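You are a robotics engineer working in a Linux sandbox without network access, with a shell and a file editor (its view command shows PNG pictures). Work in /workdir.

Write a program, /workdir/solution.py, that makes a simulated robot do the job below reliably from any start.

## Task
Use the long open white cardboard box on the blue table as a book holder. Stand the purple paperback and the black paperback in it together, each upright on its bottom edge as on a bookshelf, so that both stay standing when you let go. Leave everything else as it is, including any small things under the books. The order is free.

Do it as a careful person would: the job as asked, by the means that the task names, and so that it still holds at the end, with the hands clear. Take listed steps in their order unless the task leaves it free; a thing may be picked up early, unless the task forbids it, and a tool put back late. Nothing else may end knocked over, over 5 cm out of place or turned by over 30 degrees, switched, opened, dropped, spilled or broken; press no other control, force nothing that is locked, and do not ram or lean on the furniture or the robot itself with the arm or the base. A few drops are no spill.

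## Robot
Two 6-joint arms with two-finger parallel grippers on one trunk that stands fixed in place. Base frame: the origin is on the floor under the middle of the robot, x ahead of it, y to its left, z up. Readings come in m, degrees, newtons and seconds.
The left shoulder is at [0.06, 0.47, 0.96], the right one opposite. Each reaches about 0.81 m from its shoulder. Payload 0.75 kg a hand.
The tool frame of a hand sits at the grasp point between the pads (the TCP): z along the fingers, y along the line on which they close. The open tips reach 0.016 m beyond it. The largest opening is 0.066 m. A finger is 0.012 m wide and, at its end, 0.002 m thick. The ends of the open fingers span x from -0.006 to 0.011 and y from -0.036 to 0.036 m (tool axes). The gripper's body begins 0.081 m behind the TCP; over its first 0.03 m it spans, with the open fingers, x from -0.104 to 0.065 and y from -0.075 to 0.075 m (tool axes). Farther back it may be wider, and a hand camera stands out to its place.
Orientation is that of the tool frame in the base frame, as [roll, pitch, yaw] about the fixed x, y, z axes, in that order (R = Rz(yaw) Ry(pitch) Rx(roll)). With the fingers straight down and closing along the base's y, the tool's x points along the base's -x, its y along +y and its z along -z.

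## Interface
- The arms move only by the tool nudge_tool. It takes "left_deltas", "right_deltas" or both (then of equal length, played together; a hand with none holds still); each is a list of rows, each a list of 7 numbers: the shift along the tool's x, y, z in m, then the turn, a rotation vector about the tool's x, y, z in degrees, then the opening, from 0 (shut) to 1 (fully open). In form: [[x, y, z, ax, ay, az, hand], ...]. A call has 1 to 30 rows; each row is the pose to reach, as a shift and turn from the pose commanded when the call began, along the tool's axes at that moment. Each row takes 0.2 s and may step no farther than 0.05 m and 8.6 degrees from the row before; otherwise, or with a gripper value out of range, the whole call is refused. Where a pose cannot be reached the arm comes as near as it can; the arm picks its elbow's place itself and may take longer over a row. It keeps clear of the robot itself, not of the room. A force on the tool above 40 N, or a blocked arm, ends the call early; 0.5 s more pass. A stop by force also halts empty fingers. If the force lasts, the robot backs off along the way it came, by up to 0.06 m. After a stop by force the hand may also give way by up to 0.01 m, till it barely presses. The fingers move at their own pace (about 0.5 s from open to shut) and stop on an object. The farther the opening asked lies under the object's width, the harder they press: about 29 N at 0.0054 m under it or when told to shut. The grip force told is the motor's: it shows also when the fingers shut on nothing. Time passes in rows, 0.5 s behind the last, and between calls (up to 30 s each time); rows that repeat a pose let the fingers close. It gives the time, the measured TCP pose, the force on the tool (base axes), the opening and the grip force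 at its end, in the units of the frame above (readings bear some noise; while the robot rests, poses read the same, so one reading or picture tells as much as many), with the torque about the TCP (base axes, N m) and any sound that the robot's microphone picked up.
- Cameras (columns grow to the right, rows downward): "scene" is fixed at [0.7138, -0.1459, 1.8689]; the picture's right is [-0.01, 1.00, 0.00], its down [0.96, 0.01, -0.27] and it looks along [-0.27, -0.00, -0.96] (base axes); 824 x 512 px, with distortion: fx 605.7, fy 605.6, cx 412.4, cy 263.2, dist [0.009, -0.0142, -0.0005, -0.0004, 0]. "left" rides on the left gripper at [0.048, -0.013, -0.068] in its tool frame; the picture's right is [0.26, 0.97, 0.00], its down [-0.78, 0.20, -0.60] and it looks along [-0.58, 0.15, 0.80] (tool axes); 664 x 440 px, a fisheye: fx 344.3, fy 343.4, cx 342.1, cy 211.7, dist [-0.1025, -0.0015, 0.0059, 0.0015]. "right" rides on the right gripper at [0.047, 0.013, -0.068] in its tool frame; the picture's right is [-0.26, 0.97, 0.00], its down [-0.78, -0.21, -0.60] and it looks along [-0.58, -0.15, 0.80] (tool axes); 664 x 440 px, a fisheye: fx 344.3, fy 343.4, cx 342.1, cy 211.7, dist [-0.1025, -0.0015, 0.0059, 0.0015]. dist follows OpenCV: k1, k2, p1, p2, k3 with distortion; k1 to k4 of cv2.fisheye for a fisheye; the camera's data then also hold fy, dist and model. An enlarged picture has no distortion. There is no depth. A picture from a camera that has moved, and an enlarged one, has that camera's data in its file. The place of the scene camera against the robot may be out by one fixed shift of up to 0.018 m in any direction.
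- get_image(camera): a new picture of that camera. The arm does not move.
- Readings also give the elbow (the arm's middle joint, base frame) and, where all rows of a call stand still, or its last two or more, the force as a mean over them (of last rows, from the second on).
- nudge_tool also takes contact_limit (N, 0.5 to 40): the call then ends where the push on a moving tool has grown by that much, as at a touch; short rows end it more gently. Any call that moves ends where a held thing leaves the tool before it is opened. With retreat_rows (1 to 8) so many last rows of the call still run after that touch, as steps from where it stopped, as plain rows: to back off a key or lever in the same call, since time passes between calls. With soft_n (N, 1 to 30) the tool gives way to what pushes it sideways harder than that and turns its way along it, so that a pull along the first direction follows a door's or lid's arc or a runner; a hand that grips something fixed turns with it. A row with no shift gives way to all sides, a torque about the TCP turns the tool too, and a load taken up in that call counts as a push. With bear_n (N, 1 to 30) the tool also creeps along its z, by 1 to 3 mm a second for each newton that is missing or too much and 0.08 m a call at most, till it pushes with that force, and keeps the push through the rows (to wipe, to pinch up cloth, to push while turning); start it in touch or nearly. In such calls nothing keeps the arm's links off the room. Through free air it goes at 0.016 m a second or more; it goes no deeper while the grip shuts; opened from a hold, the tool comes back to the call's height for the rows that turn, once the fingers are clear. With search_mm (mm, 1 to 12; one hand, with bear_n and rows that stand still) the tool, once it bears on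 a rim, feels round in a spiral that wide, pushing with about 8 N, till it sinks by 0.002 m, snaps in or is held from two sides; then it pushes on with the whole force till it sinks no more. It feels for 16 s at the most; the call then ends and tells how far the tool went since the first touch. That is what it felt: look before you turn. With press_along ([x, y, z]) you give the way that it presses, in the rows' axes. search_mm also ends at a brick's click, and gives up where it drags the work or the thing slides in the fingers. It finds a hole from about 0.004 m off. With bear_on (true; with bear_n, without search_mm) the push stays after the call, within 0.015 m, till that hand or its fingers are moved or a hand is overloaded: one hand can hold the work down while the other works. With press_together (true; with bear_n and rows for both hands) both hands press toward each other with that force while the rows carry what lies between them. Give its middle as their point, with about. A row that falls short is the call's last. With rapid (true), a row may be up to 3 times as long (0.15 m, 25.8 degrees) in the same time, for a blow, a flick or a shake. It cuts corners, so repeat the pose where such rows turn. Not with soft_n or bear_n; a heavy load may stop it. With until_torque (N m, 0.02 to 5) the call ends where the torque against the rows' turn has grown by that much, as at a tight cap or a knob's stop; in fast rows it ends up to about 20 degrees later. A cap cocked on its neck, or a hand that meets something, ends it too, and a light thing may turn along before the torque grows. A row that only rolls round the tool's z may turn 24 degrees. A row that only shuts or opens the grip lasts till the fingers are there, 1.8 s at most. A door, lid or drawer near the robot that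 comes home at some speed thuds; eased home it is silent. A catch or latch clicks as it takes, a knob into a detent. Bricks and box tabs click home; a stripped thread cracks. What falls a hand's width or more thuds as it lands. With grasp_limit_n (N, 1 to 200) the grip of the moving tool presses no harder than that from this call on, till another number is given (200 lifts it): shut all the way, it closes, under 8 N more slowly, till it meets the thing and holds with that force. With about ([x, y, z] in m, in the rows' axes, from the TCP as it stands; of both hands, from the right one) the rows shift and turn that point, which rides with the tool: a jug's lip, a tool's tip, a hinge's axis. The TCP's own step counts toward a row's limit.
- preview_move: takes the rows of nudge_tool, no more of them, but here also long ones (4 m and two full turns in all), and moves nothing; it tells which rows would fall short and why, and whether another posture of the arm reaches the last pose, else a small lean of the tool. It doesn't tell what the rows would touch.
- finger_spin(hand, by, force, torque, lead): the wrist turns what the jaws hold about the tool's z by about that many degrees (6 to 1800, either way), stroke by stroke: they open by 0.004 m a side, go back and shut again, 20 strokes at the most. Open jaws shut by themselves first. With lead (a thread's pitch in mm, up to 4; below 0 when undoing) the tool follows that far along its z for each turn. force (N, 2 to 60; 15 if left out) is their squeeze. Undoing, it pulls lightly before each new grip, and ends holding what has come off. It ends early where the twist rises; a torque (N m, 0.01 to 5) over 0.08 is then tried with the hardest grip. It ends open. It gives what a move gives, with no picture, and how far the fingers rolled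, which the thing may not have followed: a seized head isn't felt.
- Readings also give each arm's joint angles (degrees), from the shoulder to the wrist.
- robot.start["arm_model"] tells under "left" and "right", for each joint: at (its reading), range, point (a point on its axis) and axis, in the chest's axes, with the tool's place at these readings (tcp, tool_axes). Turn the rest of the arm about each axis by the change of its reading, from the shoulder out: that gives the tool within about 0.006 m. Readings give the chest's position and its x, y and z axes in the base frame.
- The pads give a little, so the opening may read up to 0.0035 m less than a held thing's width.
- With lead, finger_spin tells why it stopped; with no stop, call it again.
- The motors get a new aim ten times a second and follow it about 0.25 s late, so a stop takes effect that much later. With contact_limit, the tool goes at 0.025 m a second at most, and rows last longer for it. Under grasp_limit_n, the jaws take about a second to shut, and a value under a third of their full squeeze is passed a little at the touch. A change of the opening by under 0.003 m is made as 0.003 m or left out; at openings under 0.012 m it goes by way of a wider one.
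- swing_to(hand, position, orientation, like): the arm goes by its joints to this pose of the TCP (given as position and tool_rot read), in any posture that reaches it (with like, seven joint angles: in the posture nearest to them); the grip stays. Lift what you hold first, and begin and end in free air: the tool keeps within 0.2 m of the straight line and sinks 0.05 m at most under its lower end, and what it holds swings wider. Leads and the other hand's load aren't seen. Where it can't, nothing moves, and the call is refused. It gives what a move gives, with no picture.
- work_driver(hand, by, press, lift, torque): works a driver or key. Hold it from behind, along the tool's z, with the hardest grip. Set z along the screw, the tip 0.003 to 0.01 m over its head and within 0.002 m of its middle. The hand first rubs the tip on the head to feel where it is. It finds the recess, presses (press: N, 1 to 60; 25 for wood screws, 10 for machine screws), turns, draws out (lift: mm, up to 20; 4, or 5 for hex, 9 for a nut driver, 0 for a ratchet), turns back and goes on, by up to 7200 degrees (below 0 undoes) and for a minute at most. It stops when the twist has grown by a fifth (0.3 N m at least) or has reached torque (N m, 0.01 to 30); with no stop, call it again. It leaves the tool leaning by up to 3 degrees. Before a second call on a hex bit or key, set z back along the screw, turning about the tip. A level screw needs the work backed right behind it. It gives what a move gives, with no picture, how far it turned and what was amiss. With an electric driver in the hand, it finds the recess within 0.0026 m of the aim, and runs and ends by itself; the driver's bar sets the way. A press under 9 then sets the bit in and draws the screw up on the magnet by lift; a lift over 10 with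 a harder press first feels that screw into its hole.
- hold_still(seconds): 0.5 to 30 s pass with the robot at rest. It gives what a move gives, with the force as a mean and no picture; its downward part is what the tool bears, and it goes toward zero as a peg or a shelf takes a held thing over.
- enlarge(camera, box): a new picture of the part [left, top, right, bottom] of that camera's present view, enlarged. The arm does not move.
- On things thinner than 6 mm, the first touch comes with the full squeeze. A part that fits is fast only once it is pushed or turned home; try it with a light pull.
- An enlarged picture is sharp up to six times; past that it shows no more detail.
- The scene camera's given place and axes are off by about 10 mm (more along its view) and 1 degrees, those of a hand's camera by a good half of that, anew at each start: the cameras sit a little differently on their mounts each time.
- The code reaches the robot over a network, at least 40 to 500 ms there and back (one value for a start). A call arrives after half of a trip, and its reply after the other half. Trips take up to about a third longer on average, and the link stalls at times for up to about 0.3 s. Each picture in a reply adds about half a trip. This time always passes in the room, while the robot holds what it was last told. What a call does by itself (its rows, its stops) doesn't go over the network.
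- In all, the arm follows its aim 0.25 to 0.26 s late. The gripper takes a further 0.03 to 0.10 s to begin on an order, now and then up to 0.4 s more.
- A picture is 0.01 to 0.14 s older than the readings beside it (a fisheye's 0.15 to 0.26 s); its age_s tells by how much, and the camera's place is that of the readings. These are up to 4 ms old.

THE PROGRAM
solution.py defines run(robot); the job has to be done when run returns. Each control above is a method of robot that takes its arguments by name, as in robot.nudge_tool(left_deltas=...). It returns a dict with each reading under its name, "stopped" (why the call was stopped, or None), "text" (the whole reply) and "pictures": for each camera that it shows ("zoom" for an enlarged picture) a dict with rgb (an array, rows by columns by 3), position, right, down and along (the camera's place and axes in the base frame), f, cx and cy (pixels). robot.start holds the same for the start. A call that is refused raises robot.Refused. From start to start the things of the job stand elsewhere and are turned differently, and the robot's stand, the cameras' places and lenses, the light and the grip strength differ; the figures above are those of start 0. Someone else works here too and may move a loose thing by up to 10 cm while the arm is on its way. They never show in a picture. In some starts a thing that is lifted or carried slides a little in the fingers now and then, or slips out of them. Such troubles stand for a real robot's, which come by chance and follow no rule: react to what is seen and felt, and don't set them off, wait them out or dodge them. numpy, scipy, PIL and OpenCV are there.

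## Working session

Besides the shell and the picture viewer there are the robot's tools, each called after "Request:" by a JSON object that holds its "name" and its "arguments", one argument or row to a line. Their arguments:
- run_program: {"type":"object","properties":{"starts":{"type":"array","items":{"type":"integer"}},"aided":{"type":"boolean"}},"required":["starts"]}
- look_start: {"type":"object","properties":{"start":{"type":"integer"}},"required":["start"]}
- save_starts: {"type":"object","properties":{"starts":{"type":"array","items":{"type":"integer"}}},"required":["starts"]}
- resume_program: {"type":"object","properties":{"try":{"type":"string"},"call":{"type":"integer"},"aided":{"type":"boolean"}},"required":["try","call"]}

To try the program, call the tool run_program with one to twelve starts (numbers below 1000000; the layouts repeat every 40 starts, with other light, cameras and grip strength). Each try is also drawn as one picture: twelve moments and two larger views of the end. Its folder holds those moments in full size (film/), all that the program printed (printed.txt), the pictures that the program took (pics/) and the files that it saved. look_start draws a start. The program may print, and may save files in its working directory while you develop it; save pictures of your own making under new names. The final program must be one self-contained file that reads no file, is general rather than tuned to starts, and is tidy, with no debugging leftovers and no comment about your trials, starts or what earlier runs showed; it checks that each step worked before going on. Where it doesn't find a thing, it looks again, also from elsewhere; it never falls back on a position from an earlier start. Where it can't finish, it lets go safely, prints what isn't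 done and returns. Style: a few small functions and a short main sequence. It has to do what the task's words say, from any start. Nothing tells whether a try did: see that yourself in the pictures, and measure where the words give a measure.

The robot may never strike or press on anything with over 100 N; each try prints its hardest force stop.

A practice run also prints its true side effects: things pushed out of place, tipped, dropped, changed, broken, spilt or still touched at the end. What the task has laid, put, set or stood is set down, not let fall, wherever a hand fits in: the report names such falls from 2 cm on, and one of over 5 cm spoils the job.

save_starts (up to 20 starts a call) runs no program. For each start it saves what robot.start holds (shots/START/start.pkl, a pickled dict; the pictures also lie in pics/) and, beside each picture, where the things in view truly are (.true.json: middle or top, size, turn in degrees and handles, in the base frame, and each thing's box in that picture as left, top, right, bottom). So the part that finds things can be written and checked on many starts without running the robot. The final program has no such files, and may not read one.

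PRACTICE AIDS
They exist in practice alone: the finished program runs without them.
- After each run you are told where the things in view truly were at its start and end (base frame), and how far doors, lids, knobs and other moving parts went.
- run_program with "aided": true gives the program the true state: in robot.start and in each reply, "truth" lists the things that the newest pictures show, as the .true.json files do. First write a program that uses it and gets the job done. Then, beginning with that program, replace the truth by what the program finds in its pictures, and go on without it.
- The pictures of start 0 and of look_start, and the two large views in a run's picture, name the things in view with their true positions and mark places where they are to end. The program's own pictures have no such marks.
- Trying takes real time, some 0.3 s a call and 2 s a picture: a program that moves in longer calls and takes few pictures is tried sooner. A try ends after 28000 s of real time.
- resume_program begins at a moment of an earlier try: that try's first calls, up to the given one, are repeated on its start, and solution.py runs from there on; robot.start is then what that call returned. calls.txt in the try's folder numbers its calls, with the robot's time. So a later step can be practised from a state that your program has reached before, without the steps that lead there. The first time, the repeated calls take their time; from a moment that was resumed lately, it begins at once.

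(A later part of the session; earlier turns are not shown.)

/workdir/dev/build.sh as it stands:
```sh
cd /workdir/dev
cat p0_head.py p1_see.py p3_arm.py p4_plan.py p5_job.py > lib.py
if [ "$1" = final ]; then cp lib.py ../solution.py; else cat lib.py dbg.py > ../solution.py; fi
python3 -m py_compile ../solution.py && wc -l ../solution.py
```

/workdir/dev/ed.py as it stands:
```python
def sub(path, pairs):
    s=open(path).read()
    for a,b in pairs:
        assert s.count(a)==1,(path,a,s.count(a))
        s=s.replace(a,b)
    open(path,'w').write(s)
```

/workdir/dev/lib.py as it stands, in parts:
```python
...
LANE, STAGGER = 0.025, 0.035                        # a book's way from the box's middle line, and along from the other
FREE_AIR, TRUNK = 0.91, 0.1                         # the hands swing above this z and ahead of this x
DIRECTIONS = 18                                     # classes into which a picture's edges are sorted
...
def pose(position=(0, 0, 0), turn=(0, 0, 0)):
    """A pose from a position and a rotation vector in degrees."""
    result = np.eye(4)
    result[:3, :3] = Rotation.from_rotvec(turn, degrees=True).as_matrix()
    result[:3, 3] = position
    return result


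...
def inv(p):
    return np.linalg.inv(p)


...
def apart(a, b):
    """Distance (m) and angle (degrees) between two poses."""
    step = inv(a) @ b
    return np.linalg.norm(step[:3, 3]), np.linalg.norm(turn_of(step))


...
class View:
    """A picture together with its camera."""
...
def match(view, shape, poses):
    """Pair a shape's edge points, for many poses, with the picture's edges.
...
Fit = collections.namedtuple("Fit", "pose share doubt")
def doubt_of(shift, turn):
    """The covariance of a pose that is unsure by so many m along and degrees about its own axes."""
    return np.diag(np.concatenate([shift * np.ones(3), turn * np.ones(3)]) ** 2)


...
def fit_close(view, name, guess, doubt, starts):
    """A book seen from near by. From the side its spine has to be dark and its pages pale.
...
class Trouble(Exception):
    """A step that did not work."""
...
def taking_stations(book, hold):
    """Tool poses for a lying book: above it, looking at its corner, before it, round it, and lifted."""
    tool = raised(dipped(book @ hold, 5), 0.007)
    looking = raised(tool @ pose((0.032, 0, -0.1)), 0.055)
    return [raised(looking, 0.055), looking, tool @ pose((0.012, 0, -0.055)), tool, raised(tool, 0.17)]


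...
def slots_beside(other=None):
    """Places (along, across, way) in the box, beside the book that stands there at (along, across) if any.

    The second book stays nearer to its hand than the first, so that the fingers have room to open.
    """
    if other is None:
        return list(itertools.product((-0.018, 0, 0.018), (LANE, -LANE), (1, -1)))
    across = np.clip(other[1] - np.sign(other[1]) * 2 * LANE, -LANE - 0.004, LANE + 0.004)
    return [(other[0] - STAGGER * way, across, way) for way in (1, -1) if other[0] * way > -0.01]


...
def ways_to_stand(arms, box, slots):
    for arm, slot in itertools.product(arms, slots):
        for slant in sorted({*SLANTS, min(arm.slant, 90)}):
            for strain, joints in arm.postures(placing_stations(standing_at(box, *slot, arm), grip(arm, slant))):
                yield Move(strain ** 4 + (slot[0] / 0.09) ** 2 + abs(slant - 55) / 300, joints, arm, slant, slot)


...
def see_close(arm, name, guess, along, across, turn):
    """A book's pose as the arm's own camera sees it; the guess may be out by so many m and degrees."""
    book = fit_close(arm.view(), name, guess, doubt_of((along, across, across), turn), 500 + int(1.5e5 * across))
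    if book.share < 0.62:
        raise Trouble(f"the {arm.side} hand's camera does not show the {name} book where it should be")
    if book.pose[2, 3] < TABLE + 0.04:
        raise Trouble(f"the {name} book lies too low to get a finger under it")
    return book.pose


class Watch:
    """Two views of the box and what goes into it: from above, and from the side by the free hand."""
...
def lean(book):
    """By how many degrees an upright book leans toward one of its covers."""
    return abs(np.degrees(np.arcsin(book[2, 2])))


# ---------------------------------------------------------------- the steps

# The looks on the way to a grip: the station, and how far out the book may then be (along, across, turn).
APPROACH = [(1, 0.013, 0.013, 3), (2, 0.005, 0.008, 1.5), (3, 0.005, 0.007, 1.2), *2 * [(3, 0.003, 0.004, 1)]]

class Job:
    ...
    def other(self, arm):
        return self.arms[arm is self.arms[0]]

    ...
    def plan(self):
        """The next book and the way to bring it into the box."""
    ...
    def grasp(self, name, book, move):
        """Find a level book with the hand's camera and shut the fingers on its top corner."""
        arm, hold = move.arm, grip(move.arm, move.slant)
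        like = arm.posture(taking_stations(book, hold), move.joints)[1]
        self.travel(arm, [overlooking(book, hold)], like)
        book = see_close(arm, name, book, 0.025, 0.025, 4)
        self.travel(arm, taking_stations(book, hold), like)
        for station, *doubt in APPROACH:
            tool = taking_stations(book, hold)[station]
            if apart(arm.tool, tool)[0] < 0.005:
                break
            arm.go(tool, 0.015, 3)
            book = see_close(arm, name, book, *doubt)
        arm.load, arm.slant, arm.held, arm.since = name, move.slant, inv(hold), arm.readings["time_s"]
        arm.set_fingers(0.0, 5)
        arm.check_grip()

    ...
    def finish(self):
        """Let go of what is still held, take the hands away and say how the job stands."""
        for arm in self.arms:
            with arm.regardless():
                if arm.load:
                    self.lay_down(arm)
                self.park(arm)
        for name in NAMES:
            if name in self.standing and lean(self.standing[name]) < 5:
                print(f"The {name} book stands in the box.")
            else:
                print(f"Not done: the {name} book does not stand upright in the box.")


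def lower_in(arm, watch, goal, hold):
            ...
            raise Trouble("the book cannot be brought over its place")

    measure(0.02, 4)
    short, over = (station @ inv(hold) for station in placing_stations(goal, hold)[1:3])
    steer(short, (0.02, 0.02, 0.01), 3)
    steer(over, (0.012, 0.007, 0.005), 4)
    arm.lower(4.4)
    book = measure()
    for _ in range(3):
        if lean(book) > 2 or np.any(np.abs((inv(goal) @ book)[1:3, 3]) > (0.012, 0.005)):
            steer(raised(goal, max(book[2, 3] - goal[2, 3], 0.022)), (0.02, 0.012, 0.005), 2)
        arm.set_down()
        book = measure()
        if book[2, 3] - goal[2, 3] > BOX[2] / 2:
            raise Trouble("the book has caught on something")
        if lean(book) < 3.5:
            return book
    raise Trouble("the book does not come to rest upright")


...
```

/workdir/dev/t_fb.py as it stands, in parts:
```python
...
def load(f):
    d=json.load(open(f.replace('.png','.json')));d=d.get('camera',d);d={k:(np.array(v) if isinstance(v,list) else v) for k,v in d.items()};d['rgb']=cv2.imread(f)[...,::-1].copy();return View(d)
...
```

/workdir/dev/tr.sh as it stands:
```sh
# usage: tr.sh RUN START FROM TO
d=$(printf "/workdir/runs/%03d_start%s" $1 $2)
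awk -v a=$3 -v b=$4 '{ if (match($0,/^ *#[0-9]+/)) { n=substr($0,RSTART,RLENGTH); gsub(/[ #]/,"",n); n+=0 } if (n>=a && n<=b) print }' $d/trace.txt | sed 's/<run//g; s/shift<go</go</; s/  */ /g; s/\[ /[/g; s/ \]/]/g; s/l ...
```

Request:
{"name": "run_program", "arguments": {
  "starts": [80,81,84,86,90,91],
  "aided": true
}}

```text
start 80: the program ran to its end; ended at 320 s after 189 calls; force stops 0; side effects: none; picture: runs/028_start80/film.png
truly, at the start (base frame, m): paperback middle [0.551, -0.188, 0.799], turned 88.0 degrees; tissue box middle [0.527, 0.01, 0.756], turned 96.0 degrees; paperback middle [0.55, 0.307, 0.799], turned 88.0 degrees; power bank middle [0.55, 0.3, 0.746], turned -180.0 degrees; wallet middle [0.55, 0.3, 0.729], turned 180.0 degrees
truly, at the end (base frame, m): paperback middle [0.513, 0.004, 0.812], turned 5.0 degrees; tissue box middle [0.527, 0.01, 0.756], turned 96.0 degrees; paperback middle [0.559, 0.036, 0.812], turned 6.0 degrees
truly, parts that move: lid inner wheel turns from 0 (shut) to 360 (open) degrees: 0 at the start, 0 to 0 on the way, 0 at the end; lid inner castor turns from 0 (shut) to 360 (open) degrees: 1.9 at the start, 1.9 to 1.9 on the way, 1.9 at the end; back right wheel turns from 0 (shut) to 360 (open) degrees: 0 at the start, 0 to 0 on the way, 0 at the end; back right castor turns from 0 (shut) to 360 (open) degrees: -2.2 at the start, -2.2 to -2.2 on the way, -2.2 at the end; lid outer wheel turns from 0 (shut) to 360 (open) degrees: -0 at the start, -0 to -0 on the way, -0 at the end; back left wheel turns from 0 (shut) to 360 (open) degrees: -0 at the start, -0 to -0 on the way, -0 at the end; back left castor turns from 0 (shut) to 360 (open) degrees: 2.2 at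 the start, 2.2 to 2.2 on the way, 2.2 at the end
FAULT #9 book before first look [0.028 0.048]
FAULT #30 box [ 0.033 -0.024]
TROUBLE #34 the box is not where it was __init__<stand<_s<advance
FAULT #102 book after look 1 [ 0.037 -0.054]
FAULT #125 box [ 0.01  -0.045]
TROUBLE #130 the box is not where it was __init__<stand<_s<advance
The purple book stands in the box. The black book stands in the box.

start 81: the program ran to its end; ended at 466 s after 254 calls; force stops 0; side effects: none; picture: runs/028_start81/film.png
truly, at the start (base frame, m): paperback middle [0.601, -0.238, 0.799], turned 88.0 degrees; tissue box middle [0.593, 0.099, 0.756], turned 0.0 degrees; paperback middle [0.6, 0.257, 0.799], turned 88.0 degrees; power bank middle [0.6, 0.25, 0.746], turned -180.0 degrees; wallet middle [0.6, 0.25, 0.729], turned 180.0 degrees
truly, at the end (base frame, m): paperback middle [0.589, 0.069, 0.812], turned 91.0 degrees; tissue box middle [0.593, 0.099, 0.756], turned 0.0 degrees; paperback middle [0.616, 0.119, 0.812], turned 91.0 degrees
truly, parts that move: lid inner wheel turns from 0 (shut) to 360 (open) degrees: 0 at the start, 0 to 0 on the way, 0 at the end; lid inner castor turns from 0 (shut) to 360 (open) degrees: 1.9 at the start, 1.9 to 1.9 on the way, 1.9 at the end; back right wheel turns from 0 (shut) to 360 (open) degrees: 0 at the start, 0 to 0 on the way, 0 at the end; back right castor turns from 0 (shut) to 360 (open) degrees: -2.2 at the start, -2.2 to -2.2 on the way, -2.2 at the end; lid outer wheel turns from 0 (shut) to 360 (open) degrees: -0 at the start, -0 to -0 on the way, -0 at the end; back left wheel turns from 0 (shut) to 360 (open) degrees: -0 at the start, -0 to -0 on the way, -0 at the end;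 back left castor turns from 0 (shut) to 360 (open) degrees: 2.2 at the start, 2.2 to 2.2 on the way, 2.2 at the end
FAULT #10 book before first look [0.04  0.007]
FAULT #35 box [ 0.025 -0.044]
TROUBLE #39 the box is not where it was __init__<stand<_s<advance
FAULT #110 book after look 1 [-0.033  0.068]
TROUBLE #116 the right hand's camera does not show the purple book where it should be see_close<see_close<grasp<take<_t<advance
FAULT #189 box [0.023 0.088]
TROUBLE #193 the box is not where it was __init__<stand<_s<advance
The purple book stands in the box. The black book stands in the box.

start 84: the program ran to its end; ended at 273 s after 192 calls; force stops 0; side effects: none; picture: runs/028_start84/film.png
truly, at the start (base frame, m): paperback middle [0.501, -0.188, 0.799], turned 88.0 degrees; tissue box middle [0.487, 0.042, 0.756], turned 78.0 degrees; paperback middle [0.5, 0.307, 0.799], turned 88.0 degrees; soap box middle [0.5, -0.2, 0.737], turned -180.0 degrees; soap box middle [0.5, 0.3, 0.771], turned -180.0 degrees; power bank middle [0.5, 0.3, 0.746], turned -180.0 degrees; wallet middle [0.5, 0.3, 0.729], turned -180.0 degrees
truly, at the end (base frame, m): paperback middle [0.514, 0.022, 0.812], turned -12.0 degrees; tissue box middle [0.487, 0.042, 0.756], turned 78.0 degrees; paperback middle [0.477, 0.062, 0.812], turned -12.0 degrees
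truly, parts that move: back left wheel turns from 0 (shut) to 360 (open) degrees: -0 at the start, -0 to -0 on the way, -0 at the end; back right wheel turns from 0 (shut) to 360 (open) degrees: 0 at the start, 0 to 0 on the way, 0 at the end; back left castor turns from 0 (shut) to 360 (open) degrees: 2.2 at the start, 2.2 to 2.2 on the way, 2.2 at the end; lid inner wheel turns from 0 (shut) to 360 (open) degrees: 0 at the start, 0 to 0 on the way, 0 at the end; lid inner castor turns from 0 (shut) to 360 (open) degrees: 1.9 at the start, 1.9 to 1.9 on the way, 1.9 at the end
FAULT #12 book before first look [ 0.084 -0.046]
FAULT #33 box [-0.059 -0.005]
TROUBLE #37 the box is not where it was __init__<stand<_s<advance
FAULT #106 book after look 2 [0.007 0.033]
FAULT #121 box [ 0.011 -0.065]
TROUBLE #126 the box is not where it was __init__<stand<_s<advance
The purple book stands in the box. The black book stands in the box.

start 86: the program ran to its end; ended at 216 s after 146 calls; force stops 0; side effects: none; picture: runs/028_start86/film.png
truly, at the start (base frame, m): paperback middle [0.551, -0.238, 0.799], turned 88.0 degrees; tissue box middle [0.521, -0.003, 0.756], turned 9.0 degrees; paperback middle [0.55, 0.257, 0.799], turned 88.0 degrees; soap box middle [0.55, 0.25, 0.771], turned 180.0 degrees; power bank middle [0.55, 0.25, 0.746], turned -180.0 degrees; wallet middle [0.55, 0.25, 0.729], turned 180.0 degrees; soap box middle [0.55, -0.25, 0.737], turned 180.0 degrees
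truly, at the end (base frame, m): paperback middle [0.551, -0.238, 0.799], turned 88.0 degrees; tissue box middle [0.521, -0.003, 0.756], turned 9.0 degrees; paperback middle [0.506, 0.018, 0.812], turned 98.0 degrees
truly, parts that move: back right wheel turns from 0 (shut) to 360 (open) degrees: 0 at the start, 0 to 0 on the way, 0 at the end; lid inner wheel turns from 0 (shut) to 360 (open) degrees: 0 at the start, 0 to 0 on the way, 0 at the end; back right castor turns from 0 (shut) to 360 (open) degrees: -2.2 at the start, -2.2 to -2.2 on the way, -2.2 at the end; lid inner castor turns from 0 (shut) to 360 (open) degrees: 1.9 at the start, 1.9 to 1.9 on the way, 1.9 at the end; back left wheel turns from 0 (shut) to 360 (open) degrees: -0 at the start, -0 to -0 on the way, -0 at the end; back left castor turns from 0 (shut) to 360 (open) degrees: 2.2 at the start, 2.2 to 2.2 on the way, 2.2 at the end
FAULT #12 book before first look [-0.006  0.044]
FAULT #37 box [0.023 0.022]
TROUBLE #42 the box is not where it was __init__<stand<_s<advance
TROUBLE #105 the purple book or the box is out of reach advance
TROUBLE #111 the purple book or the box is out of reach advance
TROUBLE #117 the purple book or the box is out of reach advance
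TROUBLE #123 the purple book or the box is out of reach advance
TROUBLE #129 the purple book or the box is out of reach advance
TROUBLE #135 the purple book or the box is out of reach advance
TROUBLE #141 the purple book or the box is out of reach advance
Not done: the purple book does not stand upright in the box. The black book stands in the box.

start 90: the program ran to its end; ended at 303 s after 214 calls; force stops 0; side effects: soap box was pushed out of place; picture: runs/028_start90/film.png
truly, at the start (base frame, m): paperback middle [0.551, -0.288, 0.799], turned 88.0 degrees; tissue box middle [0.55, 0.001, 0.756], turned -37.0 degrees; paperback middle [0.55, 0.207, 0.799], turned 88.0 degrees; soap box middle [0.55, 0.2, 0.771], turned 180.0 degrees; power bank middle [0.55, 0.2, 0.746], turned -180.0 degrees; wallet middle [0.55, 0.2, 0.729], turned 180.0 degrees
truly, at the end (base frame, m): paperback middle [0.604, -0.181, 0.756], turned 71.0 degrees; tissue box middle [0.55, 0.001, 0.756], turned -37.0 degrees; paperback middle [0.591, 0.008, 0.812], turned 51.0 degrees
truly, parts that move: back right wheel turns from 0 (shut) to 360 (open) degrees: 0 at the start, 0 to 0 on the way, 0 at the end; lid inner wheel turns from 0 (shut) to 360 (open) degrees: 0 at the start, 0 to 0 on the way, 0 at the end; back right castor turns from 0 (shut) to 360 (open) degrees: -2.2 at the start, -2.2 to -2.2 on the way, -2.2 at the end; lid inner castor turns from 0 (shut) to 360 (open) degrees: 1.9 at the start, 1.9 to 1.9 on the way, 1.9 at the end; back left wheel turns from 0 (shut) to 360 (open) degrees: -0 at the start, -0 to -0 on the way, -0 at the end; back left castor turns from 0 (shut) to 360 (open) degrees: 2.2 at the start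, 2.2 to 2.2 on the way, 2.2 at the end
FAULT #10 book before first look [0.027 0.037]
FAULT #30 box [0.002 0.046]
TROUBLE #34 the box is not where it was __init__<stand<_s<advance
FAULT #112 book after look 2 [ 0.048 -0.004]
TROUBLE #122 the right hand's camera does not show the purple book where it should be see_close<see_close<grasp<take<_t<advance
TROUBLE #141 the right hand's camera does not show the purple book where it should be see_close<see_close<grasp<take<_t<advance
TROUBLE #182 the right hand's camera does not show the purple book where it should be see_close<see_close<grasp<take<_t<advance
TROUBLE #201 the right hand's camera does not show the purple book where it should be see_close<see_close<grasp<take<_t<advance
Not done: the purple book does not stand upright in the box. The black book stands in the box.

start 91: the program ran to its end; ended at 463 s after 290 calls; force stops 0; side effects: none; picture: runs/028_start91/film.png
truly, at the start (base frame, m): paperback middle [0.501, -0.238, 0.799], turned 88.0 degrees; tissue box middle [0.527, -0.067, 0.756], turned -168.0 degrees; paperback middle [0.5, 0.257, 0.799], turned 88.0 degrees; soap box middle [0.5, 0.25, 0.771], turned 180.0 degrees; power bank middle [0.5, 0.25, 0.746], turned -180.0 degrees; wallet middle [0.5, 0.25, 0.729], turned 180.0 degrees; soap box middle [0.5, -0.25, 0.737], turned 180.0 degrees; back left wheel middle [0.678, 0.199, 0.754], turned to -0.0 degrees (shut 0.0, open 360.0); back left castor middle [0.698, 0.189, 0.754], turned to 2.2 degrees (shut 0.0, open 360.0)
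truly, at the end (base frame, m): paperback middle [0.529, -0.047, 0.812], turned -77.0 degrees; tissue box middle [0.527, -0.067, 0.756], turned -168.0 degrees; paperback middle [0.565, -0.093, 0.812], turned -79.0 degrees
truly, parts that move: back left wheel turns from 0 (shut) to 360 (open) degrees: -0 at the start, -0 to -0 on the way, -0 at the end; back left castor turns from 0 (shut) to 360 (open) degrees: 2.2 at the start, 2.2 to 2.2 on the way, 2.2 at the end; back right wheel turns from 0 (shut) to 360 (open) degrees: 0 at the start, 0 to 0 on the way, 0 at the end; back right castor turns from 0 (shut) to 360 (open) degrees: -2.2 at the start, -2.2 to -2.2 on the way, -2.2 at the end; lid inner wheel turns from 0 (shut) to 360 (open) degrees: 0 at the start, 0 to 0 on the way, 0 at the end; lid inner castor turns from 0 (shut) to 360 (open) degrees: 1.9 at the start, 1.9 to 1.9 on the way, 1.9 at the end; lid outer wheel turns from 0 (shut) to 360 (open) degrees: -0 at the start, -0 to -0 on the way, -0 at the end
FAULT #12 book before first look [0.048 0.071]
TROUBLE #18 the left hand's camera does not show the black book where it should be see_close<see_close<grasp<take<_t<advance
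FAULT #92 box [ 0.031 -0.093]
TROUBLE #96 the box is not where it was __init__<stand<_s<advance
FAULT #179 book after look 2 [-0.027 -0.016]
TROUBLE #182 the right hand's camera does not show the purple book where it should be see_close<see_close<grasp<take<_t<advance
FAULT #222 box [0.041 0.047]
TROUBLE #226 the box is not where it was __init__<stand<_s<advance
The purple book stands in the box. The black book stands in the box.
```

```bash
cd /workdir/dev; grep -E "PLAN|SURVEY|SEEN|FAULT|TROUBLE" ../runs/028_start86/trace.txt | cut -c1-200 | head -30; echo; sh tr.sh 28 90 104 130 230
```

```text
SURVEY box [ 0.509 -0.008  0.72 ] 9 {'purple': (array([ 0.539, -0.24 ,  0.796]), -8), 'black': (array([0.538, 0.256, 0.797]), -5)} {}
PLAN black left 75 left 75 [0.018 0.025 1.   ] 0.58
FAULT #12 book before first look [-0.006  0.044]
SURVEY box [ 0.509 -0.008  0.72 ] 9 {'purple': (array([ 0.539, -0.24 ,  0.796]), -8), 'black': (array([0.533, 0.3  , 0.797]), -5)} {}
PLAN black left 75 left 75 [0.018 0.025 1.   ] 0.55
FAULT #37 box [0.023 0.022]
TROUBLE #42 the box is not where it was
SURVEY box [ 0.509 -0.008  0.72 ] 9 {'purple': (array([ 0.539, -0.24 ,  0.796]), -8), 'black': (array([0.533, 0.3  , 0.797]), -5)} {}
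PLAN black left 75 left 75 [0.018 0.025 1.   ] 0.55
SEEN #70 at [-89.  21. 314.] lean [-2. -0.] err [2. 2. 5.] true tilt 3 foot 215
SEEN #74 at [-84.  25. 310.] lean [-0.8  0.2] err [-1.  2.  5.] true tilt 1 foot 212
SEEN #78 at [ 12.  26. 203.] lean [ 4.3 -0.7] err [-2.  2.  5.] true tilt 5 foot 101
SEEN #82 at [ 20.  24. 205.] lean [-0.1  0.1] err [-1.  2.  4.] true tilt 0 foot 108
SEEN #85 at [ 14.  25. 138.] lean [ 4.5 -0.1] err [-1.  2.  5.] true tilt 5 foot 37
SEEN #89 at [ 10.  24. 103.] lean [ 8.4 -0.7] err [1. 0. 3.] true tilt 9 foot 0
SEEN #95 at [-13.  25.  95.] lean [ 0.7 -0.1] err [-2.  2.  3.] true tilt 0 foot 0
SURVEY box [ 0.509 -0.009  0.72 ] 10 {'purple': (array([ 0.539, -0.24 ,  0.797]), -8)} {'black': array([-0.013,  0.025,  0.095])}
PLAN purple right 30 right 30 [ 0.022 -0.025 -1.   ] 13.81
TROUBLE #105 the purple book or the box is out of reach
SURVEY box [ 0.512 -0.009  0.72 ] 9 {'purple': (array([ 0.539, -0.239,  0.781]), -8)} {'black': array([-0.013,  0.025,  0.095])}
PLAN purple right 30 right 30 [ 0.022 -0.025 -1.   ] 14.24
TROUBLE #111 the purple book or the box is out of reach
SURVEY box [ 0.509 -0.009  0.72 ] 9 {'purple': (array([ 0.539, -0.24 ,  0.79 ]), -8)} {'black': array([-0.013,  0.025,  0.095])}
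PLAN purple right 30 right 30 [ 0.022 -0.025 -1.   ] 13.96
TROUBLE #117 the purple book or the box is out of reach
SURVEY box [ 0.512 -0.009  0.72 ] 9 {'purple': (array([ 0.539, -0.239,  0.78 ]), -8)} {'black': array([-0.013,  0.025,  0.095])}
PLAN purple right 30 right 30 [ 0.022 -0.025 -1.   ] 14.3
TROUBLE #123 the purple book or the box is out of reach
SURVEY box [ 0.512 -0.009  0.72 ] 9 {'purple': (array([ 0.539, -0.239,  0.778]), -8)} {'black': array([-0.013,  0.025,  0.095])}
PLAN purple right 30 right 30 [ 0.022 -0.025 -1.   ] 14.41

 #104 t154 r swing<travel<travel<grasp p[0.484 -0.68 1.084] q[-16 -6 110 -50 33 -19] F[1 0 6] w0.0660 
 #105 t155 r swing<travel<travel<grasp p[0.556 -0.591 1.044] q[-14 0 116 -71 0 -22] F[0 1 0] w0.0660 
 #106 t157 r swing<travel<travel<grasp p[0.518 -0.451 0.954] q[-12 6 122 -102 -34 -16] F[2 1 4] w0.0660 
#107 right pap[0.551 -0.288 0.799] y88 t90 f0.788 tis[0.55 0.001 0.756] y-37 t0 f0.720 pap[0.591 0.008 0.812] y51 t0 f0.723
 fit see_close<see_close 0.84 n256 at [0.556 -0.29 0.811] h-10.6 lean [-0.5 2.3] step [-4. 1. -19.] [2.3 0.4 -3.]
 #108 t160 r swing<travel<travel<grasp p[0.472 -0.41 0.927] q[-15 11 130 -86 -56 -42] F[2 1 7] w0.0660 
 #109 t161 r swing<travel<travel<grasp p[0.441 -0.406 0.931] q[-19 19 139 -72 -79 -68] F[4 0 7] w0.0660 
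 #110 t163 r go<grasp<take p[0.436 -0.405 0.876] q[-19 32 138 -69 -83 -79] F[-6 3 8] w0.0660 
 #111 t163 r go<grasp<take p[0.44 -0.406 0.876] q[-19 32 137 -69 -83 -79] F[-6 4 9] w0.0660 
#112 right pap[0.551 -0.288 0.799] y88 t90 f0.788 tis[0.55 0.001 0.756] y-37 t0 f0.720 pap[0.591 0.008 0.812] y51 t0 f0.723
 fit see_close<see_close 0.88 n256 at [0.564 -0.299 0.799] h-11.1 lean [-1. 1.6] step [9. -8. -11.] [-0.7 0.4 -0.5]
FAULT #112 book after look 2 [0.048 -0.004]
 #113 t167 r go<grasp<take p[0.51 -0.373 0.812] q[-10 48 121 -60 -80 -78] F[-9 1 9] w0.0660 
#114 right pap[0.551 -0.288 0.799] y88 t90 f0.788 tis[0.55 0.001 0.756] y-37 t0 f0.720 pap[0.591 0.008 0.812] y51 t0 f0.723
 fit see_close<see_close 0.74 n256 at [0.607 -0.308 0.798] h-10.9 lean [-1.9 1.7] step [-4. -6. -1.] [0. 1. 0.1]
 #115 t169 r go<grasp<take p[0.531 -0.33 0.806] q[-2 49 117 -52 -77 -76] F[-12 -3 10] w0.0660 
 #116 t169 r go<grasp<take p[0.532 -0.328 0.804] q[-1 49 116 -52 -76 -76] F[-3 -2 2] w0.0657 
 #117 t170 r go<grasp<take p[0.531 -0.326 0.805] q[-1 49 116 -52 -76 -76] F[-5 1 4] w0.0660 
#118 right pap[0.564 -0.265 0.799] y87 t90 f0.786 tis[0.55 0.001 0.756] y-37 t0 f0.720 pap[0.591 0.008 0.812] y51 t0 f0.723
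 fit see_close<see_close 0.72 n256 at [0.61 -0.286 0.8] h-11.8 lean [-1.9 1.5] step [-1. 22. 2.] [-0.1 -0. -0.9]
 #119 t172 r go<grasp<take p[0.532 -0.305 0.804] q[3 49 116 -48 -75 -76] F[3 -1 -6] w0.0660 
 #120 t172 r go<grasp<take p[0.533 -0.304 0.803] q[3 49 117 -47 -75 -77] F[7 -2 -14] w0.0657 
 #121 t173 r go<grasp<take p[0.533 -0.303 0.805] q[3 49 117 -47 -75 -77] F[3 -1 -12] w0.0660 
#122 right pap[0.573 -0.25 0.799] y76 t91 f0.781 tis[0.55 0.001 0.756] y-37 t0 f0.720 pap[0.591 0.008 0.812] y51 t0 f0.723
 fit see_close<see_close 0.54 n256 at [0.615 -0.278 0.804] h-12.8 lean [1.2 1.3] step [3. 9. 3.] [-0.2 -3.1 -1.]
Trouble: the right hand's camera does not show the purple book where it should be.
TROUBLE #122 the right hand's camera does not show the purple book where it should be
#123 scene pap[0.573 -0.249 0.799] y76 t91 f0.781 tis[0.55 0.001 0.756] y-37 t0 f0.720 pap[0.591 0.008 0.812] y51 t0 f0.723
 #124 t175 l go<draw_back<_d p[0.302 0.561 1.115] q[-20 -18 98 0 101 -21] F[4 2 0] w0.0657 
 #125 t177 r set_fingers<let_go<draw_back<_d p[0.533 -0.303 0.806] q[3 49 117 -47 -75 -77] F[5 1 -11] w0.0660 
 #126 t179 r go<let_go<draw_back p[0.482 -0.36 0.815] q[-8 45 128 -56 -82 -82] F[8 0 -14] w0.0660 
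 #127 t180 r set_fingers<let_go<draw_back<_d p[0.482 -0.361 0.815] q[-8 45 128 -57 -82 -82] F[8 1 -15] w0.0660 
 #128 t183 r go<draw_back<_d p[0.477 -0.361 1.014] q[-8 6 133 -66 -65 -50] F[-1 -1 -11] w0.0660 
 #129 t184 r swing<travel<travel<park p[0.545 -0.472 1.008] q[-10 3 126 -54 -32 -44] F[0 -1 -9] w0.0660 
 #130 t186 r swing<travel<travel<park p[0.537 -0.582 1.028] q[-13 -2 120 -38 1 -40] F[1 -5 -6] w0.0660 
```

View /workdir/runs/028_start90/film.png

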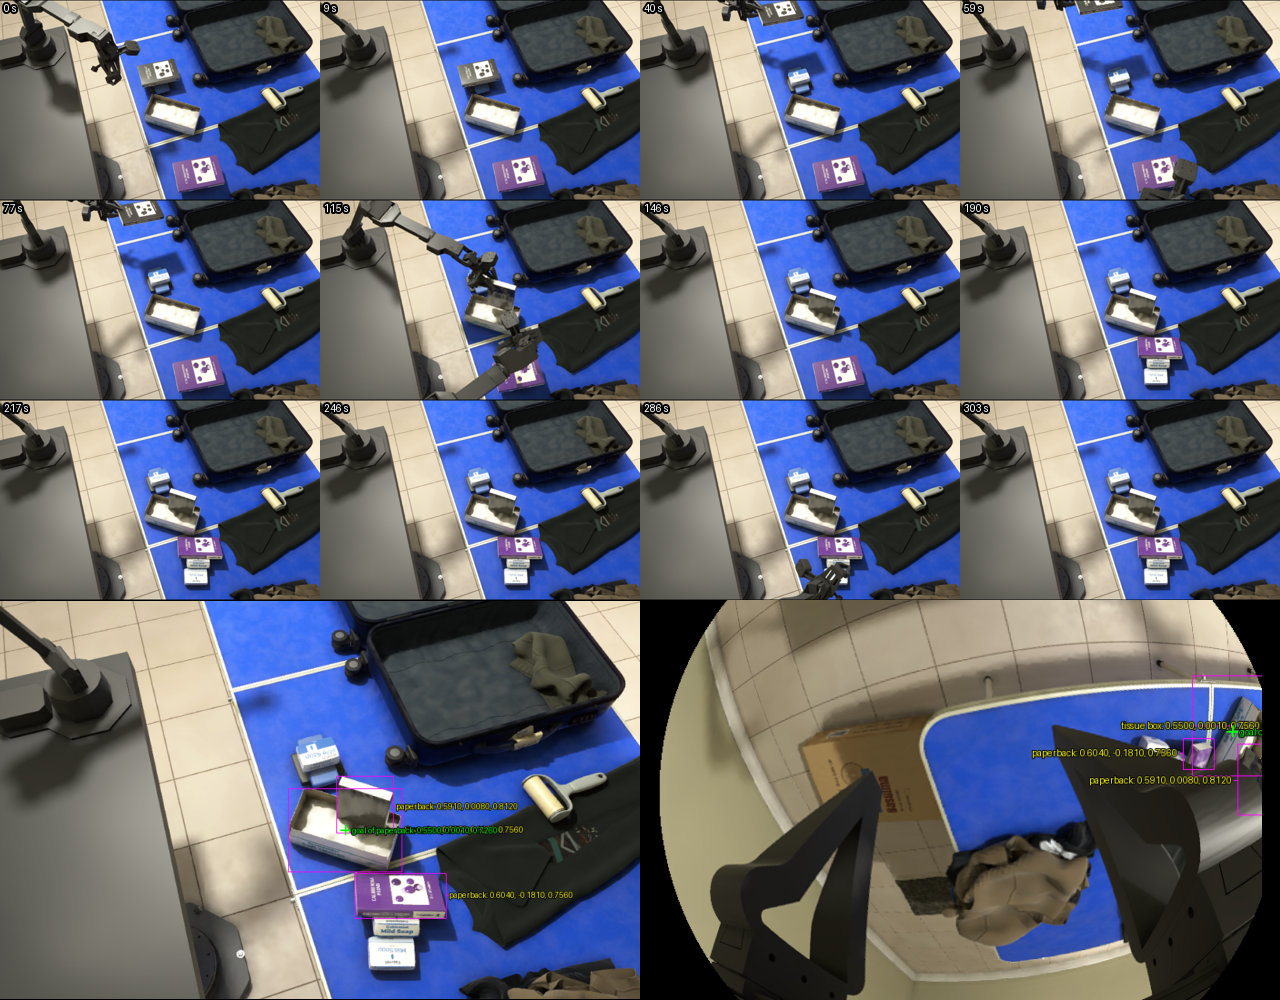

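```bash
cd /workdir/dev; sh tr.sh 28 86 78 97 200 | grep -v "fit "; cat > t_rel.py <<'E'
import re,glob,sys
import numpy as np
rows=[]
for d in sorted(sum((glob.glob('/workdir/runs/%s*'%r) for r in sys.argv[1:]),[])):
    seen=[];plan=None;n=0
    for l in open(d+'/trace.txt'):
        m=re.match(r'PLAN \w+ (\w)\w+ (\d+) (\w)\w+ (\d+) \[(.*?)\]',l)
        if m: plan=(m[3],int(m[4]),np.array(m[5].split(),float));seen=[];rel=None
        m=re.match(r'SEEN #(\d+) at \[(.*?)\] lean \[(.*?)\]',l)
        if m:
            seen.append(np.array((m[2]+' '+m[3]).split(),float))
            if rel is not None:
                a,b=seen[-2],seen[-1];n+=1
                rows.append((d[-12:],n,plan[0],plan[1],plan[2][2],plan[2][0]*1000,a[0]-plan[2][0]*1000,a[3],a[4],b[0]-plan[2][0]*1000,b[1]-plan[2][1]*1000,len(seen)));rel=None
        if 'let_go<stand' in l: rel=1
for r in sorted(rows,key=lambda r:-abs(r[9]))[:14]: print('%s book%d %s sl%d way%+d plan %4.0f | at release off %4.0f tilt %5.1f lean %4.1f | end off %4.0f across %3.0f looks %d'%r)
A=np.array([r[6:11] for r in rows]);print(len(A),np.percentile(abs(A),[50,90,100],axis=0).round(1))
E
python3 t_rel.py 019 020 027 028
```

```text
#78 scene pap[0.551 -0.238 0.799] y88 t90 f0.788 tis[0.521 -0.003 0.756] y9 t0 f0.720 pap[0.531 0.023 0.918] y100 t5 f0.824
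SEEN #78 at [12. 26. 203.] lean [4.3 -0.7] err [-2. 2. 5.] true tilt 5 foot 101
 #79 t118 l go<steer<lower_in p[0.503 0.017 1.001] q[63 46 59 -81 70 101] F[3 -8 2] w0.0216 
 #80 t120 l go<steer<lower_in p[0.501 0.016 1.] q[63 46 60 -81 70 101] F[5 -8 2] w0.0216 
#81 right pap[0.551 -0.238 0.799] y88 t90 f0.788 tis[0.521 -0.003 0.756] y9 t0 f0.720 pap[0.538 0.022 0.921] y99 t0 f0.832
#82 scene pap[0.551 -0.238 0.799] y88 t90 f0.788 tis[0.521 -0.003 0.756] y9 t0 f0.720 pap[0.538 0.022 0.921] y99 t0 f0.831
SEEN #82 at [20. 24. 205.] lean [-0.1 0.1] err [-1. 2. 4.] true tilt 0 foot 108
 #83 t127 l lower<lower_in<stand<_s p[0.501 0.016 0.937] q[63 51 62 -84 69 111] F[1 -5 2] w0.0216 
#84 right pap[0.551 -0.238 0.799] y88 t90 f0.788 tis[0.521 -0.003 0.756] y9 t0 f0.720 pap[0.532 0.022 0.853] y99 t5 f0.760
#85 scene pap[0.551 -0.238 0.799] y88 t90 f0.788 tis[0.521 -0.003 0.756] y9 t0 f0.720 pap[0.532 0.022 0.853] y99 t5 f0.760
SEEN #85 at [14. 25. 138.] lean [4.5 -0.1] err [-1. 2. 5.] true tilt 5 foot 37
 #86 t134 l lower<set_down<lower_in<stand p[0.501 0.015 0.907] q[63 54 63 -87 68 114] F[-4 5 7] w0.0216 
 #87 t137 l lower<set_down<lower_in<stand p[0.501 0.015 0.907] q[63 54 63 -87 68 114] F[-8 12 7] w0.0216 
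#88 right pap[0.551 -0.238 0.799] y88 t90 f0.788 tis[0.521 -0.003 0.756] y9 t0 f0.720 pap[0.527 0.022 0.82] y99 t9 f0.723
#89 scene pap[0.551 -0.238 0.799] y88 t90 f0.788 tis[0.521 -0.003 0.756] y9 t0 f0.720 pap[0.527 0.022 0.82] y99 t9 f0.723
SEEN #89 at [10. 24. 103.] lean [8.4 -0.7] err [1. 0. 3.] true tilt 9 foot 0
 #90 t143 l set_fingers<let_go<stand<_s p[0.501 0.015 0.906] q[63 54 63 -87 68 114] F[-1 6 1] w0.0524 
 #91 t146 l go<let_go<stand p[0.426 0.003 0.897] q[71 52 70 -84 75 117] F[8 -23 -9] w0.0524 
 #92 t147 l set_fingers<let_go<stand<_s p[0.425 0.005 0.898] q[71 51 71 -84 75 117] F[7 -21 -8] w0.0655 
 #93 t149 l go<stand<_s p[0.378 -0.004 0.985] q[76 45 71 -88 85 115] F[2 -5 -8] w0.0655 
#94 right pap[0.551 -0.238 0.799] y88 t90 f0.788 tis[0.521 -0.003 0.756] y9 t0 f0.720 pap[0.506 0.018 0.812] y98 t0 f0.723
#95 scene pap[0.551 -0.238 0.799] y88 t90 f0.788 tis[0.521 -0.003 0.756] y9 t0 f0.720 pap[0.506 0.018 0.812] y98 t0 f0.723
SEEN #95 at [-13. 25. 95.] lean [0.7 -0.1] err [-2. 2. 3.] true tilt 0 foot 0
 #96 t153 l swing<travel<travel<park p[0.49 0.21 1.006] q[52 32 78 -66 89 81] F[14 -17 -4] w0.0655 
 #97 t154 l swing<travel<travel<park p[0.478 0.403 1.042] q[28 16 84 -44 93 48] F[17 -9 2] w0.0655 
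/028_start86 book1 l sl75 way+1 plan   18 | at release off   -8 tilt   8.4 lean -0.7 | end off  -31 across   0 looks 7
/020_start85 book1 l sl45 way+1 plan   18 | at release off   12 tilt  -3.5 lean -0.4 | end off   21 across   0 looks 11
/027_start91 book2 r sl60 way+1 plan  -12 | at release off    9 tilt   1.3 lean -0.7 | end off   15 across   2 looks 6
/020_start89 book1 l sl75 way+1 plan   18 | at release off   -4 tilt   5.5 lean  0.2 | end off  -14 across   0 looks 6
/028_start91 book1 r sl60 way+1 plan   18 | at release off   10 tilt   1.9 lean  2.0 | end off   13 across  -8 looks 9
027_start144 book1 l sl60 way+1 plan   18 | at release off    7 tilt  -2.8 lean  2.0 | end off   12 across   7 looks 7
/027_start90 book2 l sl45 way+1 plan  -17 | at release off   12 tilt  -0.9 lean  0.6 | end off   12 across   0 looks 6
/019_start66 book1 r sl45 way+1 plan   18 | at release off    5 tilt   0.9 lean -0.2 | end off   11 across  -5 looks 6
/020_start81 book2 l sl60 way+1 plan   -7 | at release off    9 tilt  -2.2 lean -1.1 | end off   11 across   3 looks 8
/028_start90 book1 l sl45 way+1 plan   18 | at release off    8 tilt  -1.7 lean  0.5 | end off   11 across   2 looks 7
/020_start81 book1 l sl60 way+1 plan   18 | at release off    8 tilt  -1.9 lean -1.4 | end off   10 across   2 looks 6
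/020_start84 book1 r sl60 way+1 plan  -18 | at release off    8 tilt   0.1 lean  0.5 | end off   10 across  -3 looks 6
/020_start87 book2 r sl60 way+1 plan  -15 | at release off    8 tilt   1.5 lean  1.6 | end off   10 across  -1 looks 6
/020_start88 book2 l sl45 way+1 plan  -37 | at release off    8 tilt  -1.8 lean  0.0 | end off   10 across   0 looks 6
81 [[ 4.   0.6  0.6  5.   3. ]
 [ 8.   1.9  1.6 11.   8. ]
 [12.   8.4  2.3 31.  15. ]]
```

```bash
cd /workdir/dev; cat > t_moved.py <<'E'
import glob,pickle,sys,time
from lib import *
def views(d):
    L=pickle.load(open(d+'/log.pkl','rb'));img=None;name=None
    tr=open(d+'/trace.txt').read().split('\n');names={};cur=None
    for l in tr:
        if l.startswith('PLAN'): cur=l.split()[1]
        if l.startswith('#'): names[int(l.split()[0][1:])]=cur
    for e in L:
        if e['jpg'] is not None: img=e['jpg']
        if e['who'].startswith('see_close') and e['share']>0.62:
            v=View({**e['data'],'rgb':cv2.imdecode(img,1)});v.camera=e['camera']
            v.hidden=np.unpackbits(e['hidden'])[:v.hidden.size].reshape(v.hidden.shape)
            yield v,names[e['data']['call']],e
if __name__=='__main__':
    rng=np.random.default_rng(1);out=[]
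    for d in sys.argv[2:]:
        for v,name,e in views(d):
            sp=e['spread'];al,ac=np.sqrt(np.diag(sp))[:2]
            if al>0.02: continue
            n=500+int(1.5e5*ac);wide=sp.copy();wide[0,0]=0.04**2
            for k in range(3):
                off=np.zeros(3) if k==0 else np.array([rng.choice([-1,1])*rng.uniform(0.015,0.09),rng.uniform(-0.012,0.012),0])
                g=e['guess']@pose(off)
                f=fit_close(v,name,g,sp,n) if k else Fit(e['pose'],e['share'],None)
                if f.share<0.62: out.append((d[-12:],e['data']['call'],name,al,off[0],f.share,np.nan,np.nan,np.nan,np.nan));continue
                w=fit_close(v,name,f.pose,wide,1000)
                out.append((d[-12:],e['data']['call'],name,al,off[0],f.share,(inv(e['pose'])@f.pose)[0,3],w.share,(inv(e['pose'])@w.pose)[0,3],apart(w.pose,f.pose)[0]))
            pickle.dump(out,open(sys.argv[1],'wb'))
E
D=$(ls -d /workdir/runs/027_*); export OMP_NUM_THREADS=1 OPENBLAS_NUM_THREADS=1
(timeout 570 python3 t_moved.py m1.pkl $(echo "$D" | head -6) &) ; timeout 570 python3 t_moved.py m2.pkl $(echo "$D" | tail -6); sleep 5
cat > t_moved2.py <<'E'
import pickle,numpy as np
o=pickle.load(open('m1.pkl','rb'))+pickle.load(open('m2.pkl','rb'))
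A=np.array([r[3:] for r in o],float);al,off,sh,err,ws,werr,ap=A.T
t=off==0;print('true',t.sum(),'moved',(~t).sum(),'rejected',(sh[~t]<0.62).sum(),'corrected',((abs(err)<0.012)&~t).sum(),'false accept',((abs(err)>=0.012)&~t).sum())
print('true views where wide differs');[print('  ',o[i][:3],A[i].round(3)) for i in np.nonzero(t&(ap>0.012))[0]]
fa=(abs(err)>=0.012)&~t
for m in (0,0.02,0.04,0.06): print(m,'caught',(fa&(ws>sh+m)&(ap>0.012)).sum(),'of',fa.sum(),'false alarms',(t&(ws>sh+m)&(ap>0.012)).sum())
[print('  ',o[i][:3],A[i].round(3)) for i in np.nonzero(fa&~((ws>sh+0.02)&(ap>0.012)))[0][:25]]
E
python3 t_moved2.py
```

```text
true 124 moved 248 rejected 141 corrected 53 false accept 54
true views where wide differs
   ('027_start155', 120, 'black') [ 0.005  0.     0.771  0.     0.864 -0.01   0.023]
0 caught 53 of 54 false alarms 1
0.02 caught 53 of 54 false alarms 1
0.04 caught 52 of 54 false alarms 1
0.06 caught 51 of 54 false alarms 1
   ('/027_start95', 24, 'purple') [ 0.005 -0.02   0.661 -0.013  0.944 -0.008  0.006]
```

```bash
cd /workdir/dev; cat > t_steps.py <<'E'
import glob,pickle,sys,collections
from lib import *
S=collections.defaultdict(list);last=[]
for d in sorted(sum((glob.glob('/workdir/runs/%s*'%r) for r in sys.argv[1:]),[])):
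    L=[e for e in pickle.load(open(d+'/log.pkl','rb'))]
    for i,e in enumerate(L):
        if e['who'].startswith('see_close') and e['share']>0.62:
            k=tuple(np.sqrt(np.diag(e['spread']))[:2].round(3));dist=apart(e['guess'],e['pose'])[0]
            S[k].append(dist)
            if i+1==len(L) or not L[i+1]['who'].startswith('see_close'): last.append((dist,k,d[-12:],e['data']['call']))
for k,v in S.items(): print(k,len(v),np.percentile(v,[50,90,100]).round(3))
print(len(last));[print(x) for x in sorted(last)[-6:]]
E
python3 t_steps.py 019 020 027; sh tr.sh 27 155 112 126 200
```

```text
(np.float64(0.025), np.float64(0.025)) 102 [0.025 0.041 0.07 ]
(np.float64(0.013), np.float64(0.013)) 102 [0.017 0.029 0.043]
(np.float64(0.005), np.float64(0.005)) 36 [0.005 0.011 0.019]
(np.float64(0.004), np.float64(0.004)) 35 [0.005 0.008 0.015]
(np.float64(0.005), np.float64(0.008)) 66 [0.007 0.013 0.026]
(np.float64(0.005), np.float64(0.007)) 66 [0.005 0.01  0.02 ]
(np.float64(0.003), np.float64(0.004)) 48 [0.002 0.004 0.007]
72
(np.float64(0.007040657776738358), (np.float64(0.004), np.float64(0.004)), '/019_start43', 147)
(np.float64(0.00793635651860043), (np.float64(0.004), np.float64(0.004)), '/019_start57', 49)
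(np.float64(0.008266894315607305), (np.float64(0.004), np.float64(0.004)), '/019_start66', 51)
(np.float64(0.009172883141700047), (np.float64(0.004), np.float64(0.004)), '/019_start75', 27)
(np.float64(0.010157461161176778), (np.float64(0.004), np.float64(0.004)), '/019_start43', 56)
(np.float64(0.014583665311091745), (np.float64(0.004), np.float64(0.004)), '/019_start75', 164)
 #112 t170 r swing<travel<travel<grasp p[0.632 -0.257 1.271] q[14 12 70 -118 -23 35] F[-16 -3 -7] w0.0657 
 #113 t172 r swing<travel<travel<grasp p[0.571 -0.164 1.144] q[22 20 62 -148 -54 49] F[-20 -9 -11] w0.0657 
#114 right 
 fit see_close<grasp 0.85 n312 at [0.596 0.017 0.99] h2.2 lean [-0.5 -7.5] step [46. 17. -40.] [-7.5 0.4 2.3]
 #115 t176 r swing<travel<travel<grasp p[0.549 -0.134 1.126] q[21 21 69 -124 -55 24] F[2 2 5] w0.0657 
 #116 t178 r swing<travel<travel<grasp p[0.54 -0.123 1.13] q[20 22 76 -101 -56 -2] F[3 2 6] w0.0657 
 #117 t179 r go<grasp<hand_over p[0.538 -0.122 1.081] q[20 24 83 -94 -56 -13] F[4 1 6] w0.0657 
#118 right 
 fit see_close<grasp 0.90 n312 at [0.57 0.032 0.978] h4.4 lean [-2.7 -7.5] step [-25. 18. -10.] [-0.1 1.9 2.5]
 #119 t182 r go<grasp<hand_over p[0.509 -0.064 1.005] q[27 30 88 -84 -51 -25] F[4 0 6] w0.0657 
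#120 right 
 fit see_close<grasp 0.77 n312 at [0.56 0.036 0.986] h3.3 lean [-2.4 -7.9] step [-10. 4. 9.] [-0.3 -0.2 -1.1]
 #121 t185 r go<grasp<hand_over p[0.493 -0.004 0.994] q[35 33 84 -81 -43 -25] F[-14 -12 2] w0.0657 
 #122 t186 r go<grasp<hand_over p[0.496 -0.002 0.997] q[35 33 83 -81 -42 -24] F[-12 -10 -1] w0.0657 
 #123 t187 r go<grasp<hand_over p[0.496 -0.002 0.998] q[35 33 83 -81 -42 -24] F[-10 -8 0] w0.0657 
#124 right 
 fit see_close<grasp 0.90 n312 at [0.559 0.052 1.] h3.5 lean [-1.9 -7.5] step [-1. 13. 15.] [0.4 -0.5 0.1]
 #125 t189 r go<grasp<hand_over p[0.493 0.011 1.015] q[36 34 80 -83 -42 -21] F[-13 -11 -1] w0.0657 
#126 right 
 fit see_close<grasp 0.91 n312 at [0.563 0.046 1.002] h3.7 lean [-1.1 -7.3] step [4. -6. 2.] [0.3 -0.8 0.1]
```

```bash
cd /workdir/dev; python3 - <<'E'
from ed import sub
sub('p5_job.py',[('''    """A book's pose as the arm's own camera sees it; the guess may be out by so many m and degrees."""
    book = fit_close(arm.view(), name, guess, doubt_of((along, across, across), turn), 500 + int(1.5e5 * across))
    if book.share < 0.62:
''','''    """A book's pose as the arm's own camera sees it; the guess may be out by so many m and degrees.

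    Its long edges would fit as well if it had been pushed along itself, so a second fit searches that way.
    """
    view = arm.view()
    near = fit_close(view, name, guess, doubt_of((along, across, across), turn), 500 + int(1.5e5 * across))
    pushed = fit_close(view, name, near.pose, doubt_of((0.04, across, across), turn), 1000)
    book = pushed if pushed.share > near.share + 0.02 else near
    if near.share < 0.62 or apart(guess, book.pose)[0] > 0.025 + 3.5 * along:
'''),
('''    return abs(np.degrees(np.arcsin(book[2, 2])))
''','''    return abs(np.degrees(np.arcsin(book[2, 2])))


def tilt(book):
    """By how many degrees a book is off upright, whichever way."""
    return np.degrees(np.arctan2(np.hypot(*book[:2, 0]), -book[2, 0]))
'''),
('''            book = see_close(arm, name, book, *doubt)
''','''            book = see_close(arm, name, book, *doubt)
        if apart(arm.tool, taking_stations(book, hold)[3])[0] > 0.02:
            raise Trouble(f"the {arm.side} hand does not get round the {name} book")
'''),
('''    for _ in range(3):
        if lean(book) > 2 or np.any(''','''    for most_tilt in (4.5, 6, 12):
        if lean(book) > 2 or tilt(book) > 3 or np.any('''),
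('''        if lean(book) < 3.5:
''','''        if lean(book) < 3.5 and tilt(book) < most_tilt:
'''),
('''and lean(self.standing[name]) < 5:''','''and tilt(self.standing[name]) < 5:'''),
])
sub('p4_plan.py',[('''    return [(other[0] - STAGGER * way, across, way) for way in (1, -1) if other[0] * way > -0.01]
''','''    alongs = {way: np.clip(other[0] - STAGGER * way, -END, END) for way in (1, -1)}
    return [(along, across, way) for way, along in alongs.items() if (other[0] - along) * way > 0.015]
'''),
('''    for arm, slot in itertools.product(arms, slots):
        for slant in''','''    for arm, slot in itertools.product(arms, slots):
        cost = (slot[0] / 0.09) ** 2 + (abs(slot[0]) >= END)
        for slant in'''),
('''strain ** 4 + (slot[0] / 0.09) ** 2 + abs(slant - 55) / 300''','''strain ** 4 + cost + abs(slant - 55) / 300''')])
sub('p0_head.py',[('''FREE_AIR, TRUNK''','''END = 0.045                                         # how far along from the box's middle a book may stand
FREE_AIR, TRUNK''')])
E
sh build.sh; awk 'length>120' lib.py
cat > t_second.py <<'E'
import sys,pickle
from lib import *
from t_moved import views
out=[]
for d in sys.argv[2:]:
    V=list(views(d))
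    for i,(v,name,e) in enumerate(V):
        wide=e['spread'].copy();wide[0,0]=0.04**2
        w=fit_close(v,name,e['pose'],wide,1000);del v.nearest_edges
        nx=V[i+1][2] if i+1<len(V) and V[i+1][2]['data']['call']-e['data']['call']<9 else e
        out.append((d[-12:],e['data']['call'],name,round(e['spread'][0,0]**.5,3),e['share'],w.share,apart(w.pose,e['pose'])[0],apart(e['pose'],nx['pose'])[0],apart(w.pose,nx['pose'])[0],apart(e['guess'],w.pose)[0]))
    pickle.dump(out,open(sys.argv[1],'wb'))
E
export OMP_NUM_THREADS=1 OPENBLAS_NUM_THREADS=1
D=$(ls -d /workdir/runs/020_* /workdir/runs/027_*)
(timeout 560 python3 t_second.py s1.pkl $(echo "$D" | head -12) &) ; timeout 560 python3 t_second.py s2.pkl $(echo "$D" | tail -12); sleep 15
python3 - <<'E'
import pickle,numpy as np
o=pickle.load(open('s1.pkl','rb'))+pickle.load(open('s2.pkl','rb'));print(len(o))
print('start call name along | near wide | moved | near->next wide->next | guess->wide')
for r in o:
    if r[5]>r[4]+0.02: print(*r[:4],np.round(r[4:],3))
E
```

```text
1312 ../solution.py
312
start call name along | near wide | moved | near->next wide->next | guess->wide
020_start116 95 black 0.013 [0.743 0.796 0.022 0.014 0.009 0.019]
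020_start116 98 black 0.005 [0.73  0.906 0.005 0.007 0.003 0.017]
/020_start87 58 black 0.003 [0.828 0.849 0.005 0.002 0.007 0.009]
/020_start88 51 purple 0.005 [0.896 0.924 0.005 0.004 0.004 0.007]
/020_start97 26 purple 0.005 [0.878 0.937 0.024 0.001 0.025 0.028]
027_start144 27 black 0.005 [0.87  0.92  0.001 0.    0.001 0.003]
027_start155 120 black 0.005 [0.771 0.864 0.023 0.02  0.017 0.034]
/027_start90 121 purple 0.003 [0.895 0.917 0.    0.    0.    0.002]
/027_start99 25 purple 0.005 [0.883 0.917 0.01  0.004 0.007 0.018]
/027_start99 29 purple 0.005 [0.907 0.944 0.001 0.002 0.003 0.005]
```

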